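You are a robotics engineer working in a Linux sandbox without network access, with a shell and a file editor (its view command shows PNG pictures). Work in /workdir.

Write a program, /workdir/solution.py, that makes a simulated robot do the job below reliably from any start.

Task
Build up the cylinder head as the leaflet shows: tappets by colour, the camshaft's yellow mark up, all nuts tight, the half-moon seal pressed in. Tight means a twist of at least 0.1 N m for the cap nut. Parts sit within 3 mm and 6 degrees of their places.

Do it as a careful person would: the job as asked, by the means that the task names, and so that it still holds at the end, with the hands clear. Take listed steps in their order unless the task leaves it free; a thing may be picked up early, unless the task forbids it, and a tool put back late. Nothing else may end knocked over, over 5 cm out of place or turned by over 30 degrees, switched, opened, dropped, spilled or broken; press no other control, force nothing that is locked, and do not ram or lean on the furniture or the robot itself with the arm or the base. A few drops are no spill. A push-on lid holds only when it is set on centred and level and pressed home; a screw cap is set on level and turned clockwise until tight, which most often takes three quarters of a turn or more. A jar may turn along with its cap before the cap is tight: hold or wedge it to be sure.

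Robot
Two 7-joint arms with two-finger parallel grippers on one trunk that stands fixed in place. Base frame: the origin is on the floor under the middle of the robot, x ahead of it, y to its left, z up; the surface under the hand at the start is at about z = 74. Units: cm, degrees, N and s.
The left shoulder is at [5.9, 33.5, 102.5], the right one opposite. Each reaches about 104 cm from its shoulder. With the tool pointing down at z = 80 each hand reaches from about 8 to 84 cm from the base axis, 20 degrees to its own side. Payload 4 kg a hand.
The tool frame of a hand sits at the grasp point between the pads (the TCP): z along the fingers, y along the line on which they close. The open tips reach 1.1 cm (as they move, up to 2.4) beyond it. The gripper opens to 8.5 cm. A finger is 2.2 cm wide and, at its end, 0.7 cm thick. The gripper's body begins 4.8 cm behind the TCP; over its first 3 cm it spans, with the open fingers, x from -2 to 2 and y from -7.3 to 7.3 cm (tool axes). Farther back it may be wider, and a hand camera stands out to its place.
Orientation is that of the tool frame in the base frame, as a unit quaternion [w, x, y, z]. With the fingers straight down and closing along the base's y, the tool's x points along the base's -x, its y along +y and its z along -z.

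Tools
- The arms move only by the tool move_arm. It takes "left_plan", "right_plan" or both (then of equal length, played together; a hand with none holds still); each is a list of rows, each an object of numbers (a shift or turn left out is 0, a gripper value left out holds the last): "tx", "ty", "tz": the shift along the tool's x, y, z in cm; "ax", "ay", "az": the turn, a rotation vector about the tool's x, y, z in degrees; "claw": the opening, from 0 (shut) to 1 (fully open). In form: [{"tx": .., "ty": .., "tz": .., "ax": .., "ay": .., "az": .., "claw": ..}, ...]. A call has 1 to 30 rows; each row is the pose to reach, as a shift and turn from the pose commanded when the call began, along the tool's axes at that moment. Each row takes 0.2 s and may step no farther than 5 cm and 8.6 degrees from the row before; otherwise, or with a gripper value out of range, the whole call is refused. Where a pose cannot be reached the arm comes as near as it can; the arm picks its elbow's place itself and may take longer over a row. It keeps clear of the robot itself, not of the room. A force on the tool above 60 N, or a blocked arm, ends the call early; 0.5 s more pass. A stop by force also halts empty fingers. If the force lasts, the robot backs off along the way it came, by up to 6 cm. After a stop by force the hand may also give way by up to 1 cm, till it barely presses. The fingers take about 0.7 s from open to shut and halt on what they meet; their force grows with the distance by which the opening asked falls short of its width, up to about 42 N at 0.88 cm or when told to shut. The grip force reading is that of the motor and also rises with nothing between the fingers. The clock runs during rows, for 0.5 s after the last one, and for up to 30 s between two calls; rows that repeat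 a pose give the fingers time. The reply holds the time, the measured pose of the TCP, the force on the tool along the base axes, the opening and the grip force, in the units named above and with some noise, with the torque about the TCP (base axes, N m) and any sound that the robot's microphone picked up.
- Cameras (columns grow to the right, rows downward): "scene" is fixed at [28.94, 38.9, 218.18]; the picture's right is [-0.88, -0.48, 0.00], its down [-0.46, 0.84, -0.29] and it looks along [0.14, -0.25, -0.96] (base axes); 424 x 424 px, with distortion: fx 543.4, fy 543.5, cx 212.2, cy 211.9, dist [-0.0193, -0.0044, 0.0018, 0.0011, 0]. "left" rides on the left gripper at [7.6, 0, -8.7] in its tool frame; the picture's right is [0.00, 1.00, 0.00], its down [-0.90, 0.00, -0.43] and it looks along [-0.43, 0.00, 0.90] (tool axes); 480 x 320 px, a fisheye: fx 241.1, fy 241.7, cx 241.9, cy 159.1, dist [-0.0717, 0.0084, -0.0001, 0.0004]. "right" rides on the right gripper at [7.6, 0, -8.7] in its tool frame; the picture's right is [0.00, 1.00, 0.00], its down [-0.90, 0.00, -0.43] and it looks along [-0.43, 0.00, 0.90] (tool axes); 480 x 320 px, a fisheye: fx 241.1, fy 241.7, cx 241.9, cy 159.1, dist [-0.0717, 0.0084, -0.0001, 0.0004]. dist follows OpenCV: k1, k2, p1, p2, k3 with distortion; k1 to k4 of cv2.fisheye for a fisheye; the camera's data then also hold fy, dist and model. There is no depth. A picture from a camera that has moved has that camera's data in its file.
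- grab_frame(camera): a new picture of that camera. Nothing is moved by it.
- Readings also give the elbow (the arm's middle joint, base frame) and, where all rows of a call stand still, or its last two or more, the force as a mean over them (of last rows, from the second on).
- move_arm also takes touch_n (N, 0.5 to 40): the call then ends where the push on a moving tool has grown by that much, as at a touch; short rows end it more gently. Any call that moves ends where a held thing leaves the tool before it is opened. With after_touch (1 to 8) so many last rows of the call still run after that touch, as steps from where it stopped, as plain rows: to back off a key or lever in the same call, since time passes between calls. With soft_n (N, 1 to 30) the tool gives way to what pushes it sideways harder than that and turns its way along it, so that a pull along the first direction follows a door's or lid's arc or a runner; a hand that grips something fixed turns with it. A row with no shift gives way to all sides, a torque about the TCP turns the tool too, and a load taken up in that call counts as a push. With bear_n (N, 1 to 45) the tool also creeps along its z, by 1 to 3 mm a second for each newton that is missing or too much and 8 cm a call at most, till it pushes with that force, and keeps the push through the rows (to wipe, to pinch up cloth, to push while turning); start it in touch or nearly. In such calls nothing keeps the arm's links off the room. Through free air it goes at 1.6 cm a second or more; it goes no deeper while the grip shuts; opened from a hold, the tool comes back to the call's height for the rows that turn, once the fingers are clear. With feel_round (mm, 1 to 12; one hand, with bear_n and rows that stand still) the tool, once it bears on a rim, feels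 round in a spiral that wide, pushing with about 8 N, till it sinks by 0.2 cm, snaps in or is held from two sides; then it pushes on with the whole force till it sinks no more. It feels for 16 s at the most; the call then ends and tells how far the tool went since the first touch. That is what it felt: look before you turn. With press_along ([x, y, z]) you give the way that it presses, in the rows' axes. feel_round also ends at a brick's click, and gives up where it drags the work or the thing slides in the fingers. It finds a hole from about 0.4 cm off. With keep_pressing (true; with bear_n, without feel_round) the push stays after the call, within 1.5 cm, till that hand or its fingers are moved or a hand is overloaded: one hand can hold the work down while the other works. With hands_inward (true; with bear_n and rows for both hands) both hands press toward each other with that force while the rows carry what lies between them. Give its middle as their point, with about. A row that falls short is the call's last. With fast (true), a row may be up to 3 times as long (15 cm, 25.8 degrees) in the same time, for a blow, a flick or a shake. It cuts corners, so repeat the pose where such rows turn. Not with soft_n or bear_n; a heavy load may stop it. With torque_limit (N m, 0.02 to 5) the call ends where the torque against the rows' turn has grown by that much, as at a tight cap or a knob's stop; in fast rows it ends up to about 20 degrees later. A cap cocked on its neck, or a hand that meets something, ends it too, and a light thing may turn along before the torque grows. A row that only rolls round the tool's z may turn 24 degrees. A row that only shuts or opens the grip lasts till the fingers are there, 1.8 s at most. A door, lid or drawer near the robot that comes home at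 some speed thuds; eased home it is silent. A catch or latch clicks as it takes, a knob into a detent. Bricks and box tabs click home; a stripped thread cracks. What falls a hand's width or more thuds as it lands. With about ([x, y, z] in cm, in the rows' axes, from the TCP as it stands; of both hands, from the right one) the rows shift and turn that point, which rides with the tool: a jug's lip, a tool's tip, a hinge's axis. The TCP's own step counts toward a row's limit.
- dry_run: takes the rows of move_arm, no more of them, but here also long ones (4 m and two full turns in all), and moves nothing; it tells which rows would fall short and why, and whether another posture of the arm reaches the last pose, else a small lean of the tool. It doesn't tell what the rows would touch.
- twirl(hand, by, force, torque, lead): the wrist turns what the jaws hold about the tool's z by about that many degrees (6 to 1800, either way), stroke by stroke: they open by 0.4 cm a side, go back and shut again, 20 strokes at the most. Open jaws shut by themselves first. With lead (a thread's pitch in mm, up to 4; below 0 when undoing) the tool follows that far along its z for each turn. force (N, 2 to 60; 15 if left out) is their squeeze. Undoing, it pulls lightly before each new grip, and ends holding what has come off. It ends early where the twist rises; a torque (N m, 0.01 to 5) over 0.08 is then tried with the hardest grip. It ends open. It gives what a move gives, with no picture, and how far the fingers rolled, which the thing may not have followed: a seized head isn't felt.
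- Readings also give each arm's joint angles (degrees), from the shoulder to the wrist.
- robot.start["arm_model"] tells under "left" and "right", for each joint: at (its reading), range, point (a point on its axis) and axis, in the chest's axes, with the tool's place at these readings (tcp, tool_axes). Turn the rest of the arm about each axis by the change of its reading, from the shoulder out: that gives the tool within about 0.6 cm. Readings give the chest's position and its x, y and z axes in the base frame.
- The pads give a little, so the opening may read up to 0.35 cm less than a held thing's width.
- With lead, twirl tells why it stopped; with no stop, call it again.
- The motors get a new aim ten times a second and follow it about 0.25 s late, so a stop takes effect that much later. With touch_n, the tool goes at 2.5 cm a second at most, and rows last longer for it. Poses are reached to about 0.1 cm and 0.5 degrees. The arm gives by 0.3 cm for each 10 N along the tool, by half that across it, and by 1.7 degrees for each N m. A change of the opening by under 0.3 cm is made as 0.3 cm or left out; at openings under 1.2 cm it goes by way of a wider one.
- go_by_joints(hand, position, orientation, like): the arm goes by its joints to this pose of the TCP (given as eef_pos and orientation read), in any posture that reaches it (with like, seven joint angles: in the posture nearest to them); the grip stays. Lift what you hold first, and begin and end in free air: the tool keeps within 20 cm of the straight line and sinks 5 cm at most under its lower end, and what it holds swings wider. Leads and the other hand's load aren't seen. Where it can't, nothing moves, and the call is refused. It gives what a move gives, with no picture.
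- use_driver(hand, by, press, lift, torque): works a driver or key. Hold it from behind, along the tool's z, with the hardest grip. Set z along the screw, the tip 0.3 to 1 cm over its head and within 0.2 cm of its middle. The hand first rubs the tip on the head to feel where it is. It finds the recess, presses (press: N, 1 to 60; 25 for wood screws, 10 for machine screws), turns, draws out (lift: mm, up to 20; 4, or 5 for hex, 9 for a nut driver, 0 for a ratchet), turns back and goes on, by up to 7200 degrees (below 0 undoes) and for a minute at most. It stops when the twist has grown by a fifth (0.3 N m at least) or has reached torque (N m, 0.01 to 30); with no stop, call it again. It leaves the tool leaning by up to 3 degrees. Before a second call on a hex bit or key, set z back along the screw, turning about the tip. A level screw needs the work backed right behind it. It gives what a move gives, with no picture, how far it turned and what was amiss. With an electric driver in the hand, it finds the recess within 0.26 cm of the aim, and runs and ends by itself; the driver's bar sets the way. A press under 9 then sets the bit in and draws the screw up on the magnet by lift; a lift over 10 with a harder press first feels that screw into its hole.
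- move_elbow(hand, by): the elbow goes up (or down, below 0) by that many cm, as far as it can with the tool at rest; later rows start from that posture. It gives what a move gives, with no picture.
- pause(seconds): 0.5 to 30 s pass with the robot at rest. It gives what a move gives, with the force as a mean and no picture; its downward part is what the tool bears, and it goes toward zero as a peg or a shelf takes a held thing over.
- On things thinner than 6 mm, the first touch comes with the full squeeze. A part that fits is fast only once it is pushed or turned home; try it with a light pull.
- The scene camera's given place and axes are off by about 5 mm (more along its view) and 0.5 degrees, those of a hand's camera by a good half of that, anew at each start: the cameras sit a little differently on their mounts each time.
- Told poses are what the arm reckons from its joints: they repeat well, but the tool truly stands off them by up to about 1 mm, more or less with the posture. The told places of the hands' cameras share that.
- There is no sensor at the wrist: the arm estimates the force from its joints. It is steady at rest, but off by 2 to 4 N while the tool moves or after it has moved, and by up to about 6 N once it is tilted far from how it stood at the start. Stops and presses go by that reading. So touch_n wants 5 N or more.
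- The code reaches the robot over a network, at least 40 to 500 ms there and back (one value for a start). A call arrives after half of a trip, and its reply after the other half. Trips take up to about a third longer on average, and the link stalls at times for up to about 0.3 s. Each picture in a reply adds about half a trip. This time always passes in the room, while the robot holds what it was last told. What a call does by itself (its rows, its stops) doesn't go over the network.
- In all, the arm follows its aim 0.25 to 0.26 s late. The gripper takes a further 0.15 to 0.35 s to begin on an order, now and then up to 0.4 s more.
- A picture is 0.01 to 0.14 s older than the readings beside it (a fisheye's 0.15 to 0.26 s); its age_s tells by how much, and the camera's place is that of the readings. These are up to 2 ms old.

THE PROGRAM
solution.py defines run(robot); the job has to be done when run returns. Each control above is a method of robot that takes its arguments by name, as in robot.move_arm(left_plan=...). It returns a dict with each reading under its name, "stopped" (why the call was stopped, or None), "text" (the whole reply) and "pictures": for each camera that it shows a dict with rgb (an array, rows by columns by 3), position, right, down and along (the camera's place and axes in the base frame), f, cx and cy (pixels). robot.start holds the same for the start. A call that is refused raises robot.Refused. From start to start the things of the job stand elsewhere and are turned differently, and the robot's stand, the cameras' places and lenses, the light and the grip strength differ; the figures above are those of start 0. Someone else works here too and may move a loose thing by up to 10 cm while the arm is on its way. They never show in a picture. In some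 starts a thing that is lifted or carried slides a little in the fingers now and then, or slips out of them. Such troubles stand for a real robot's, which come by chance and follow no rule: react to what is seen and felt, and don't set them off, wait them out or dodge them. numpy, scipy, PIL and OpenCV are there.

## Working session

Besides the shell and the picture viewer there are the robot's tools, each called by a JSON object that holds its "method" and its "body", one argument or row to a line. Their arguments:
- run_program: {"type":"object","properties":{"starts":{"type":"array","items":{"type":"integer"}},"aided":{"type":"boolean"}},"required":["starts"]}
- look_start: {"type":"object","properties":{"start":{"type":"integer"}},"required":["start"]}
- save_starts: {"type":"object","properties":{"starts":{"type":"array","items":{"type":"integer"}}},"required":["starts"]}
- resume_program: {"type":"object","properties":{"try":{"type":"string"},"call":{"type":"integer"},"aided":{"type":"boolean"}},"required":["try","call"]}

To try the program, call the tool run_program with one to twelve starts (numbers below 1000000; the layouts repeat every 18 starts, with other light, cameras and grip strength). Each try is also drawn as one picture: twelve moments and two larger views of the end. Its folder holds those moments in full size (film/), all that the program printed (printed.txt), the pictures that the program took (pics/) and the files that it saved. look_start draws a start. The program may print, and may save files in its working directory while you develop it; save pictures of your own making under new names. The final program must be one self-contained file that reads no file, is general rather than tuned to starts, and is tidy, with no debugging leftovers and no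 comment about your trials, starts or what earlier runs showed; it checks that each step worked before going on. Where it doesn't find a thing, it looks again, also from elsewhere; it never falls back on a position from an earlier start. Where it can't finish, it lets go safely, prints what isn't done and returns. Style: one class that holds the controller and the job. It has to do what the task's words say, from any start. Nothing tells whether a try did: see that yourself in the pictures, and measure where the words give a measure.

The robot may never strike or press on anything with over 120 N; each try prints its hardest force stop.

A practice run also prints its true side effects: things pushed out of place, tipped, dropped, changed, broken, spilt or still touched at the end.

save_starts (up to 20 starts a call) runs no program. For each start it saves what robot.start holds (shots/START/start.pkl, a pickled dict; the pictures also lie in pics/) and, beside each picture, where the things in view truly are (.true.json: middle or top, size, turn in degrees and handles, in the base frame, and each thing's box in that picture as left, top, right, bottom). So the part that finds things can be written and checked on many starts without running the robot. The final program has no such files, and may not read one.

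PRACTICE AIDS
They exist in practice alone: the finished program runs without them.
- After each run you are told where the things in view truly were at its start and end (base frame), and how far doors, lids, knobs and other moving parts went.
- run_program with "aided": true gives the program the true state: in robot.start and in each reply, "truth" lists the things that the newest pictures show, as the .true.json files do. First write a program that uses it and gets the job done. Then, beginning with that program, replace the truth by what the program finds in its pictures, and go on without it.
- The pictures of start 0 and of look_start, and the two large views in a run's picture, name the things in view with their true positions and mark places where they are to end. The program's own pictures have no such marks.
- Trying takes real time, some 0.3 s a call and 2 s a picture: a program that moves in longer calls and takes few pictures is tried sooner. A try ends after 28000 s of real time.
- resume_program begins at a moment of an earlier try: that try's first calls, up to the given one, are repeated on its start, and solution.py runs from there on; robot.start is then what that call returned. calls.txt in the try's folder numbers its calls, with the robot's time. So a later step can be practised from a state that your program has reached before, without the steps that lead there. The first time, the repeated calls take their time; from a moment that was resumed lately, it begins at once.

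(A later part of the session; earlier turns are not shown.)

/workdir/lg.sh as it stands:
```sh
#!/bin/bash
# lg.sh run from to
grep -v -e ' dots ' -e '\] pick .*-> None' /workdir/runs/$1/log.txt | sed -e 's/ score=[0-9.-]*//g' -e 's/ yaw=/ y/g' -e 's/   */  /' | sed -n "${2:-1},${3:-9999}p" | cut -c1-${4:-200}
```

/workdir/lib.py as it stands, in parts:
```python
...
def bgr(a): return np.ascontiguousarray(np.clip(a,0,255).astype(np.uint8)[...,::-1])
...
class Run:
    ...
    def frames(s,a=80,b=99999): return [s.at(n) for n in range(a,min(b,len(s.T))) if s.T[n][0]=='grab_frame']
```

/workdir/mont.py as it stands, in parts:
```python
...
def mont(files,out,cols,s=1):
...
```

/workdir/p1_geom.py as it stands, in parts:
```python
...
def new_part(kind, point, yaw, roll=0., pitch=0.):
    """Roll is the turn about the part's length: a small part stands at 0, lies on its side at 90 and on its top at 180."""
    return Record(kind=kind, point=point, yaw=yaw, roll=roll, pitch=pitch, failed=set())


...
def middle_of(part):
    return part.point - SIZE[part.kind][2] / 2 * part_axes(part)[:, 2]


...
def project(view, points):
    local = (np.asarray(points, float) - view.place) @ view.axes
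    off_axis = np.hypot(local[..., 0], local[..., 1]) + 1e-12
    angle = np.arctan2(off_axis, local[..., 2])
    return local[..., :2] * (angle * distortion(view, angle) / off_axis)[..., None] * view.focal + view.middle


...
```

```bash
cd /workdir && for s in 4 7; do ./lg.sh 015_start$s 4 299 230 | grep -e RING -e MISHAP -e '!!' -e RIGHTED | cut -c1-100; done; cat > /tmp/a.py <<'E'
exec(open('lib.py').read())
def rings(r):
    R=Run(r); out=[]
    for m in re.finditer(r'#(\d+) RING \{(\w+) (\[.*?\]) yaw=([-\d.]+)(?: roll=([-\d.]+))?',R.log):
        n=int(m[1]); part=new_part(m[2],np.array(ast.literal_eval(m[3])),float(m[4]),float(m[5] or 0))
        F=[f for f in R.frames(n,n+24) if f.opening>8.45 and np.linalg.norm(f.point-part.point)>9][:6]
        out.append((part,[f.view for f in F]))
    return out
if __name__=='__main__':
  ims=[]
  def crop(v,p,w=48,s=2):
    x,y=np.rint(project(v,p)).astype(int); im=np.pad(bgr(v.rgb),((99,99),(99,99),(0,0)))[y+99-w:y+99+w,x+99-w:x+99+w]
    return cv2.resize(im,None,fx=s,fy=s,interpolation=cv2.INTER_CUBIC)
  for part,V in rings('015_start4'):
    if part.kind=='cap' or (part.roll==180 and part.kind!='seal'): ims+=([crop(v,middle_of(part)) for v in V]+[np.zeros((192,192,3),np.uint8)]*6)[:6]
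  mont(ims,'v/m.png',6,1)
E
cp /tmp/a.py rings.py; python3 rings.py
```

```text
  #98 RING {cap [71.03,-24.98,76.0] y97.18}
  #133 RING {cap [42.67,-44.01,74.9] y-14.35 roll=90}
  #173 RING {cap [31.04,23.12,74.0] y157.05 roll=180}
  #211 RIGHTED {cap [32.87,28.01,74.9] y-9.69 roll=90}
  #231 RIGHTED {cap [34.98,43.02,76.0] y-26.97}
  #275 RING {nut [42.7,-55.5,74.9] y-30.1 roll=90}
  #312 RING {nut [46.89,-47.02,74.0] y-63.17 roll=180}
  #348 RIGHTED {nut [38.74,-51.61,74.9] y-27.83 roll=90}
  #368 RIGHTED {nut [38.92,-57.12,75.4] y144.72}
  #394 RING {blue [66.96,16.98,76.6] y171.43}
  #429 RING {blue [60.8,44.22,75.5] y9.83 roll=-90}
  #464 RING {blue [63.03,43.01,74.0] y-170.89 roll=180}
  #500 RIGHTED {blue [60.53,52.34,75.5] y-162.31 roll=90}
  #521 RIGHTED {blue [58.98,57.05,76.6] y68.96}
  #546 RING {seal [67.02,-42.8,75.8] y78.75}
  #581 RING {seal [67.1,-42.14,74.8] y171.04 roll=90}
  #615 RING {seal [64.83,-51.2,74.0] y-61.42 roll=180}
  #652 RIGHTED {seal [56.7,-55.88,74.8] y-22.8 roll=90}
  #672 RIGHTED {seal [53.07,-60.92,75.8] y104.55}
  #98 RING {cap [63.0,-9.01,76.0] y113.86}
  #116 MISHAP cap max() iterable argument is empty
  #125 MISHAP nut the nut is not under the fingers
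  #149 RING {blue [58.98,35.0,76.6] y130.34}
  #185 RING {blue [62.94,27.72,75.5] y-4.28 roll=90}
  #222 RING {blue [63.01,36.98,74.0] y-176.3 roll=180}
  #259 RIGHTED {blue [63.12,30.33,75.5] y-4.21 roll=-90}
  #280 RIGHTED {blue [62.99,37.1,76.6] y-176.52}
  #305 RING {seal [60.98,-24.99,75.8] y101.53}
  #323 MISHAP seal max() iterable argument is empty
```

View /workdir/v/m.png

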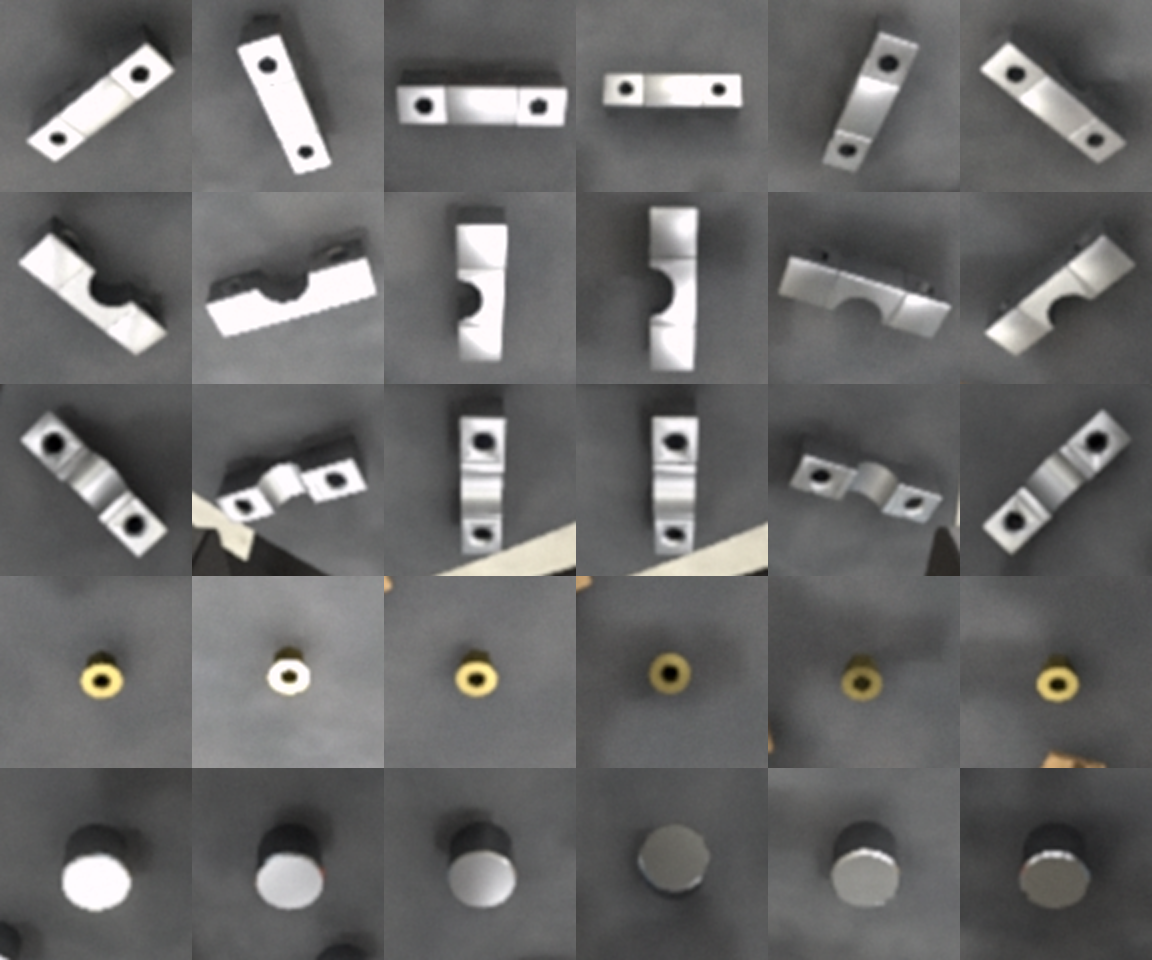

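```bash
cd /workdir && ls -la && wc -l p*.py dev.py && cat build.sh
```

```text
total 260
drwxr-xr-x  8 agent agent  4096 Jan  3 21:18 .
drwxr-xr-x 22 root  root   4096 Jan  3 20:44 ..
-rwxr-xr-x  1 agent agent   361 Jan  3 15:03 brief.sh
-rwxr-xr-x  1 agent agent   560 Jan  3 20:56 build.sh
-rw-r--r--  1 agent agent  3876 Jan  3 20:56 dev.py
-rw-r--r--  1 agent agent   329 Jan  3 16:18 ed.py
-rw-r--r--  1 agent agent  1613 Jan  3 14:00 geo.py
-rwxr-xr-x  1 agent agent   217 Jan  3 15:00 lg.sh
-rw-r--r--  1 agent agent  2729 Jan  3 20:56 lib.py
-rw-r--r--  1 agent agent   571 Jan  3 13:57 mont.py
-rw-r--r--  1 agent agent   747 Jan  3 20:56 mp.py
drwxr-xr-x  2 agent agent  4096 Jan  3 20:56 old
-rw-r--r--  1 agent agent  9177 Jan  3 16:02 p1_geom.py
-rw-r--r--  1 agent agent  6921 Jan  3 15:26 p2_vision.py
-rw-r--r--  1 agent agent  7472 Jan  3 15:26 p2b_parts.py
-rw-r--r--  1 agent agent  4248 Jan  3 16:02 p2c_shaft.py
-rw-r--r--  1 agent agent  8011 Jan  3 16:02 p2d_bench.py
-rw-r--r--  1 agent agent 22102 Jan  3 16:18 p3_robot.py
-rw-r--r--  1 agent agent 13378 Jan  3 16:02 p4_work.py
drwxr-xr-x  2 agent agent  4096 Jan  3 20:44 pics
-rw-r--r--  1 agent agent   893 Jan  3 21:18 rings.py
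drwxr-xr-x 29 agent agent  4096 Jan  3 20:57 runs
drwxr-xr-x 20 agent agent  4096 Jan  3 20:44 shots
-rw-r--r--  1 agent agent 78244 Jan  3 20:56 solution.py
drwxr-xr-x  3 agent agent  4096 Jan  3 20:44 start0
-rw-r--r--  1 agent agent   179 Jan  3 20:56 tapeio.py
-rw-r--r--  1 agent agent   745 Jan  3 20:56 tp.py
-rw-r--r--  1 agent agent   747 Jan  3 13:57 truth.py
drwxr-xr-x  2 agent agent  4096 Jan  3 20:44 v
-rw-r--r--  1 agent agent  3006 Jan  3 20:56 x_topple.py
  230 p1_geom.py
  135 p2_vision.py
  142 p2b_parts.py
   73 p2c_shaft.py
  149 p2d_bench.py
  384 p3_robot.py
  271 p4_work.py
   72 dev.py
 1456 total
#!/bin/bash
# build.sh TWIRL [tape upto]     (MAIN=file.py : dev experiment defining main(j))
cd /workdir
cat p1_geom.py p2_vision.py p2b_parts.py p2c_shaft.py p2d_bench.py $(ls p2e*.py 2>/dev/null) p3_robot.py p4_work.py dev.py $MAIN > solution.py
echo "TWIRL = ${1:-1200}" >> solution.py
M=None; [ -n "$MAIN" ] && M=main
if [ -n "$2" ]; then echo "def run(robot): dev_run(robot, load_tape('$2'), $3, main=$M)" >> solution.py
else echo "def run(robot): dev_run(robot, main=$M)" >> solution.py; fi
python3 -c "import ast;ast.parse(open('solution.py').read())"
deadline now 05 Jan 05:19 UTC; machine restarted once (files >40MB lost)
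run 014: twirl does 900deg/call (72 s), tight after ~2150; stop ok at torque .15; fingers roll over hex at ~.25 (no loosening). tapes now chunked (tapeio.load). ed.py: Ed(path).rep/.sub edit helper
```

```bash
cd /workdir && cat p1_geom.py p2_vision.py
```

```text
"""Builds up a cylinder head: tappets, camshaft, bearing caps, cap nuts and half-moon seal.

Units are cm, degrees and N. The head's frame has u along the camshaft toward its flange, v across
it away from the robot and z up from the floor. A tool's heading is the direction of its x axis,
the side on which its camera sits.
"""
from itertools import combinations, product
from types import SimpleNamespace as Record

import cv2
import numpy as np
from scipy.ndimage import gaussian_filter, gaussian_filter1d
from scipy.optimize import least_squares
from scipy.spatial.transform import Rotation

UP = np.array([0., 0., 1.])
HANDS = ("left", "right")
SIDE = {"left": 1., "right": -1.}

# The robot.
FULL_OPENING = 8.5
UPPER_ARM, FOREARM, WRIST_TO_TCP = 42.1, 31.4, 30.95
ARM_REACH = (30., 72.3)
CAMERA_IN_TOOL = np.array([7.6, 0., -8.6])
CAMERA_TILT = 25.5
TRAVEL_Z, HOVER = 95., 11.

# The head.
TABLE_Z, FLOOR_Z, BORE_Z, RIM_Z, STUD_Z = 74., 81.8, 80.1, 84.2, 87.85
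HEAD_HALF = (16., 6.4)
SADDLES = (-8.8, 0., 8.8)
BORES = [(u + du, colour) for u in SADDLES for du, colour in ((-2.6, "red"), (2.6, "blue"))]
DOT_V, DOT_RADIUS = -2.8, .5
STUD_V = 2.45
NOTCH_U = -15.6

# The parts. A part's point is the middle of its top face; the camshaft's lies on its axis, where it is gripped.
TAPPETS = ("red", "blue")
SIZE = {"red": (2.7, 2.7, 2.6), "blue": (3., 3., 2.6), "cap": (7.4, 1.8, 2.), "nut": (1.8, 1.8, 1.4), "seal": (3.7, 1.6, 1.8)}
HOLDER_LIFT = {"red": .8, "blue": .8, "seal": 1.}
DISC_RADIUS = {"red": .95, "blue": 1.1}
HOLE_RADIUS = {"cap": .45, "nut": .4}
SHAFT_RADIUS, FLANGE_RADIUS, REST_Z = 1.1, 2.4, 77.4
SHAFT_TIP, SHAFT_MARK, SHAFT_SEAT_U = -18.2, 13.3, 4.4
SHAFT_BARE = np.r_[-17.6, -17, -14.6:-11.5:.75, -9.3, -8.3, -5.8:-2.7:.75, -.6, 0, .6, 4.4, 8.5:11.6:.75]


def leaflet_steps():
    """The seats of each step, with the height of the part's point when it enters, when it rests and when it is home."""
    def seat(kind, name, u, v, entry, rest, home):
        return Record(kind=kind, name=name, u=u, v=v, entry=entry, rest=rest, z=home, done=False)

    return [[seat(colour, f"{colour} tappet in bore {k}", u, 0., 84.4, 82.7, 82.7) for k, (u, colour) in enumerate(BORES, 1)],
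            [seat("camshaft", "camshaft", SHAFT_SEAT_U, 0., 86., RIM_Z, RIM_Z)],
            [seat("cap", f"bearing cap {k}", u, 0., 89.85, 86.2, 86.2) for k, u in enumerate(SADDLES, 1)],
            [seat("nut", f"nut {k}", u, v, 89.25, 88.4, 87.6) for k, (u, v) in enumerate(product(SADDLES, (-STUD_V, STUD_V)), 1)],
            [seat("seal", "half-moon seal", NOTCH_U, 0., 85.3, 84.6, 84.15)]]


# ---------------------------------------------------------------- geometry

def changed(record, **fields):
    return Record(**{**vars(record), **fields})


def new_part(kind, point, yaw, roll=0., pitch=0.):
    """Roll is the turn about the part's length: a small part stands at 0, lies on its side at 90 and on its top at 180."""
    return Record(kind=kind, point=point, yaw=yaw, roll=roll, pitch=pitch, failed=set())


def part_axes(part):
    return turn(part.yaw * UP) @ turn([0, -part.pitch, 0]) @ turn([part.roll, 0, 0])


def is_fallen(part):
    return part.kind != "camshaft" and abs(part.roll) > 45


def middle_of(part):
    return part.point - SIZE[part.kind][2] / 2 * part_axes(part)[:, 2]


def resting(kind, place, yaw, roll=0.):
    """A small part that rests on a level surface at this place."""
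    part = new_part(kind, np.zeros(3), yaw, roll)
    height = np.abs(part_axes(part)[2]) @ SIZE[kind]
    return changed(part, point=place + height / 2 * UP - middle_of(part))


def wrap(angle, period=360.):
    return (angle + period / 2) % period - period / 2


def unit(angle):
    return np.array([np.cos(np.radians(angle)), np.sin(np.radians(angle)), 0.])


def bearing(vector):
    return float(np.degrees(np.arctan2(vector[1], vector[0])))


def turn(vector):
    return Rotation.from_rotvec(vector, degrees=True).as_matrix()


def turn_of(matrix):
    return Rotation.from_matrix(matrix).as_rotvec(degrees=True)


def at_height(point, z):
    return np.array([point[0], point[1], z], float)


def flat_distance(a, b):
    return float(np.hypot(a[0] - b[0], a[1] - b[1]))


def tool_axes(heading, tilt=0., lean=0.):
    """A tool that points down. Tilt swings the fingers toward the heading, lean across it."""
    return turn(UP * heading) @ np.diag([1., -1., -1.]) @ turn([0, tilt, 0]) @ turn([lean, 0, 0])


def heading_and_swing(axes):
    """Splits a tool's axes into its heading and the turn that swings it off the vertical."""
    normal = np.cross(-UP, axes[:, 2])
    size = np.linalg.norm(normal)
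    swing = normal / max(size, 1e-9) * np.degrees(np.arctan2(size, -axes[2, 2]))
    return bearing(turn(-swing) @ axes[:, 0]), swing


def line(start, end, step, turn_step=8., spin=None):
    """Poses along a straight line; `spin` is the change of heading, where it isn't the shortest."""
    (heading, swing), (last_heading, last_swing) = heading_and_swing(start[1]), heading_and_swing(end[1])
    spin = wrap(last_heading - heading) if spin is None else spin
    angle = (abs(spin) + np.linalg.norm(last_swing - swing))
    count = int(np.ceil(max(np.linalg.norm(end[0] - start[0]) / step, angle / turn_step, 1e-6)))
    return [(start[0] + (end[0] - start[0]) * k, turn(swing + (last_swing - swing) * k) @ tool_axes(heading + spin * k))
            for k in np.arange(1, count + 1) / count]


def tip_reach(opening):
    """How far the finger tips stand beyond the TCP."""
    return float(np.sqrt(5.71 ** 2 - (opening / 2 - .55) ** 2) - 3.26)


def on_head(head, u, v, z):
    return head.origin + u * unit(head.yaw + 90) + v * unit(head.yaw) + z * UP


def head_coordinates(head, point):
    offset = np.asarray(point) - head.origin
    return offset @ unit(head.yaw + 90), offset @ unit(head.yaw)


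# ---------------------------------------------------------------- cameras

def make_view(picture, mount=np.zeros(6), balance=np.ones(3)):
    """A fisheye picture with its colours balanced and its told pose corrected by `mount`."""
    left, _, right = np.linalg.svd(np.array([picture[k] for k in ("right", "down", "along")], float).T)
    told = Record(place=np.array(picture["position"], float), axes=left @ right)
    view = Record(told=told, rgb=picture["rgb"].astype(np.float32) * balance.astype(np.float32),
                  focal=np.array([picture["f"], picture["fy"]]), middle=np.array([picture["cx"], picture["cy"]]),
                  dist=np.array(picture["dist"], float))
    return remounted(view, mount)


def remounted(view, mount):
    told = view.told
    return changed(view, place=told.place + told.axes @ mount[:3], axes=told.axes @ turn(mount[3:]))


def distortion(view, angle):
    return 1 + angle ** 2 * np.polyval(view.dist[::-1], angle ** 2)


def project(view, points):
    local = (np.asarray(points, float) - view.place) @ view.axes
    off_axis = np.hypot(local[..., 0], local[..., 1]) + 1e-12
    angle = np.arctan2(off_axis, local[..., 2])
    return local[..., :2] * (angle * distortion(view, angle) / off_axis)[..., None] * view.focal + view.middle


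def rays(view, pixels):
    plane = (np.asarray(pixels, float) - view.middle) / view.focal
    bent = np.hypot(plane[..., 0], plane[..., 1]) + 1e-12
    angle = bent
    for _ in range(10):
        angle = bent / distortion(view, angle)
    return np.concatenate([plane * (np.sin(angle) / bent)[..., None], np.cos(angle)[..., None]], -1) @ view.axes.T


def slide_to_height(view, point, z):
    """The point at height z that the camera sees in line with this one."""
    ray = np.asarray(point) - view.place
    return view.place + ray * ((z - view.place[2]) / ray[..., 2])[..., None]


def sample(view, points):
    pixels = project(view, points).astype(np.float32)
    return cv2.remap(view.rgb, pixels[..., 0], pixels[..., 1], cv2.INTER_CUBIC)


def in_picture(view, points, margin=4, past_fingers=False):
    """Whether points fall on the usable part of the picture, clear of the gripper's body or its open fingers too."""
    pixels = project(view, points)
    x, y = np.abs(pixels[..., 0] - view.middle[0]), pixels[..., 1]
    hidden = (y > 290) | ((y > 232) & (x > 62) & (x < 205))
    if past_fingers:
        hidden |= (y > 178) & (x > 68) & (x < y - 66)
    return (y > margin) & (np.hypot(x, y - view.middle[1]) < 236 - margin) & ~hidden


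def crossing(sights):
    """The point nearest to the lines of sight, each given as (camera place, point seen)."""
    normal, total = np.zeros((3, 3)), np.zeros(3)
    for place, point in sights:
        ray = (point - place) / np.linalg.norm(point - place)
        across = np.eye(3) - np.outer(ray, ray)
        normal += across
        total += across @ place
    return np.linalg.lstsq(normal, total, rcond=None)[0]


def plan_view(view, centre, half, scale):
    """The picture as seen from straight above, true to scale on the level plane through `centre`."""
    steps = np.arange(-half, half, 1 / scale)
    x, y = np.meshgrid(steps, steps)
    points = np.stack([x, y, 0 * x], -1) + centre
    return Record(rgb=sample(view, points), points=points, valid=in_picture(view, points), scale=scale)


# ---------------------------------------------------------------- colours and shapes

# Hue range, least saturation and greatest saturation of each colour.
COLOURS = {"red": (-20, 8, .28, 1), "blue": (205, 245, .28, 1), "orange": (8, 24, .58, 1),
           "wood": (22, 38, .25, .65), "brass": (39, 66, .22, 1), "yellow": (38, 60, .46, 1)}


def colour_mask(rgb, colour):
    low, high, weakest, strongest = COLOURS[colour]
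    hue, saturation, value = cv2.split(cv2.cvtColor(np.clip(rgb, 1, None), cv2.COLOR_RGB2HSV))
    return ((hue - low) % 360 < high - low) & (saturation >= weakest) & (saturation <= strongest) & (value > 40)


def strength(rgb, colour):
    """A linear measure that is high on the colour and about zero on grey."""
    weights = {"red": (1, -.5, -.5), "orange": (1, -.3, -.7), "blue": (-.6, -.4, 1), "brass": (.5, .5, -1),
               "yellow": (.5, .5, -1), "dark": (-1 / 3,) * 3, "light": (1 / 3,) * 3}[colour]
    return rgb @ np.array(weights, np.float32)


def blobs(plan, mask, least, most):
    """The patches of a mask with an area in this range: middle, length, width and direction of each."""
    count, labels, stats, _ = cv2.connectedComponentsWithStats((mask & plan.valid).astype(np.uint8))
    found = []
    for label in range(1, count):
        area = stats[label, cv2.CC_STAT_AREA] / plan.scale ** 2
        if least <= area <= most:
            points = plan.points[labels == label]
            spread, directions = np.linalg.eigh(np.cov(points[:, :2].T))
            width, length = np.sqrt(12 * np.abs(spread))
            found.append(Record(point=points.mean(0), area=area, length=length, width=width,
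                                yaw=bearing(directions[:, 1]), points=points))
    return found


def steepest_falls(profiles):
    """Where each row falls fastest, as a fractional index, and by how much per sample."""
    fall = -gaussian_filter1d(profiles, 1., axis=1, order=1, mode="nearest")
    peak = fall[:, 1:-1].argmax(1) + 1
    before, at, after = (fall[np.arange(len(fall)), peak + k] for k in (-1, 0, 1))
    return peak + np.clip((after - before) / (2 * np.maximum(2 * at - before - after, 1e-6)), -1, 1), at


def fit_circle(view, centre, radius, colour):
    """Fits a level disc of this colour near `centre`; `support` is the share of its rim that agrees."""
    centre = np.array(centre, float)
    spokes = np.array([unit(a) for a in np.arange(0, 360, 7.5)])
    model = np.c_[spokes[:, :2], np.ones(len(spokes))]
    pixel = np.linalg.norm(centre - view.place) / view.focal[0]
    for reach in (.75, .55, .4, .4):
        radii = radius * np.linspace(1 - reach, 1 + reach, 21)
        profiles = strength(sample(view, centre + spokes[:, None] * radii[:, None]), colour)
        index, fall = steepest_falls(profiles)
        edge = np.interp(index, np.arange(len(radii)), radii)
        strong = fall > max(.3 * np.percentile(fall, 75), .3)
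        weights = strong + 1e-6
        for tolerance in (2, 1, .6, .4, .4):
            fit = np.linalg.lstsq(model * weights[:, None], edge * weights, rcond=None)[0]
            error = edge - model @ fit
            weights = strong / (1 + (error / (tolerance * pixel)) ** 2) + 1e-6
        centre[:2] += np.clip(fit[:2], -radius, radius)
    return Record(point=centre, radius=fit[2], support=float(np.mean(strong & (np.abs(error) < .6 * pixel))),
                  contrast=float(np.median(profiles[:, :4].mean(1) - profiles[:, -4:].mean(1))))


# ---------------------------------------------------------------- the head

def find_head(views):
    """The head's rough pose from the row of red and blue dots on its floor, or None."""
    dots = []
    for view in views:
        plan = plan_view(view, np.array([55., 0., FLOOR_Z]), 42, 8)
        for colour in ("red", "blue"):
            dots += [(colour, b.point) for b in blobs(plan, colour_mask(plan.rgb, colour), .2, 1.6)]
    if len(dots) < 4:
        return None
    points = np.array([point for _, point in dots])
    alike = np.array([[colour == wanted for colour, _ in dots] for _, wanted in BORES])
    best, best_score = None, 0
    for a, b in product(range(len(dots)), repeat=2):
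        span, yaw = flat_distance(points[a], points[b]), wrap(bearing(points[b] - points[a]) - 90)
        if span < 8 or abs(yaw) > 60:
            continue
        for i, j in combinations(range(len(BORES)), 2):
            if alike[i, a] and alike[j, b] and abs(BORES[j][0] - BORES[i][0] - span) < .7:
                middle = at_height((points[a] + points[b]) / 2, 0)
                head = Record(origin=middle - (BORES[i][0] + BORES[j][0]) / 2 * unit(yaw + 90) - DOT_V * unit(yaw), yaw=yaw)
                gaps = np.linalg.norm(dot_places(head)[:, None] - points, axis=2)
                match = np.where(alike, np.clip(1.3 - gaps, 0, .8), 0)
                score = match.max(1).sum() + .1 * match.sum()
                if score > best_score and (match.max(1) > .4).sum() >= 5:
                    best, best_score = head, score
    return best


def dot_places(head):
    return np.array([on_head(head, u, DOT_V, FLOOR_Z) for u, _ in BORES])


def see_dots(view, head):
    """The floor dots that a view shows whole, as (number, pixel)."""
    seen = []
    for number, place in enumerate(dot_places(head)):
        if not in_picture(view, place, 12):
            continue
        colour = BORES[number][1]
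        plan = plan_view(view, place, 2.5, 16)
        blur = .02 + .55 * np.linalg.norm(place - view.place) / view.focal[0]
        for blob in blobs(plan, colour_mask(plan.rgb, colour), .3, 1.6):
            dot = fit_circle(view, blob.point, DOT_RADIUS, colour)
            if dot.support > .85 and -blur < dot.radius - DOT_RADIUS < .05 and flat_distance(dot.point, place) < 2:
                seen.append((number, project(view, dot.point)))
    return seen


def fit_mount(sightings, head):
    """The camera's error of mounting and the head's pose that best explain the dots in several views."""
    def errors(x):
        places = dot_places(Record(origin=at_height(x[6:8], 0), yaw=x[8]))
        misses = [project(remounted(view, x[:6]), places[[n for n, _ in dots]]) - [pixel for _, pixel in dots]
                  for view, dots in sightings if dots]
        return np.r_[np.concatenate(misses).ravel(), x[:3] * 1., x[3:6] * 1.]

    fit = least_squares(errors, np.r_[np.zeros(6), head.origin[:2], head.yaw], loss="soft_l1", f_scale=.4)
    return fit.x[:6], Record(origin=at_height(fit.x[6:8], 0), yaw=fit.x[8]), float(np.sqrt(np.mean(fit.fun[:-6] ** 2)))


def colour_balance(picture):
    """Gains that make the grey bench and metal, which fill most of a picture, come out neutral."""
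    rgb = picture["rgb"][20:230, 100:380].reshape(-1, 3).astype(float) + 1
    light = rgb.mean(1)
    dim = rgb[(light > 25) & (light <= max(np.percentile(light, 60), 40))]
    return 1 / np.median(dim / dim.mean(1, keepdims=True), axis=0)
```

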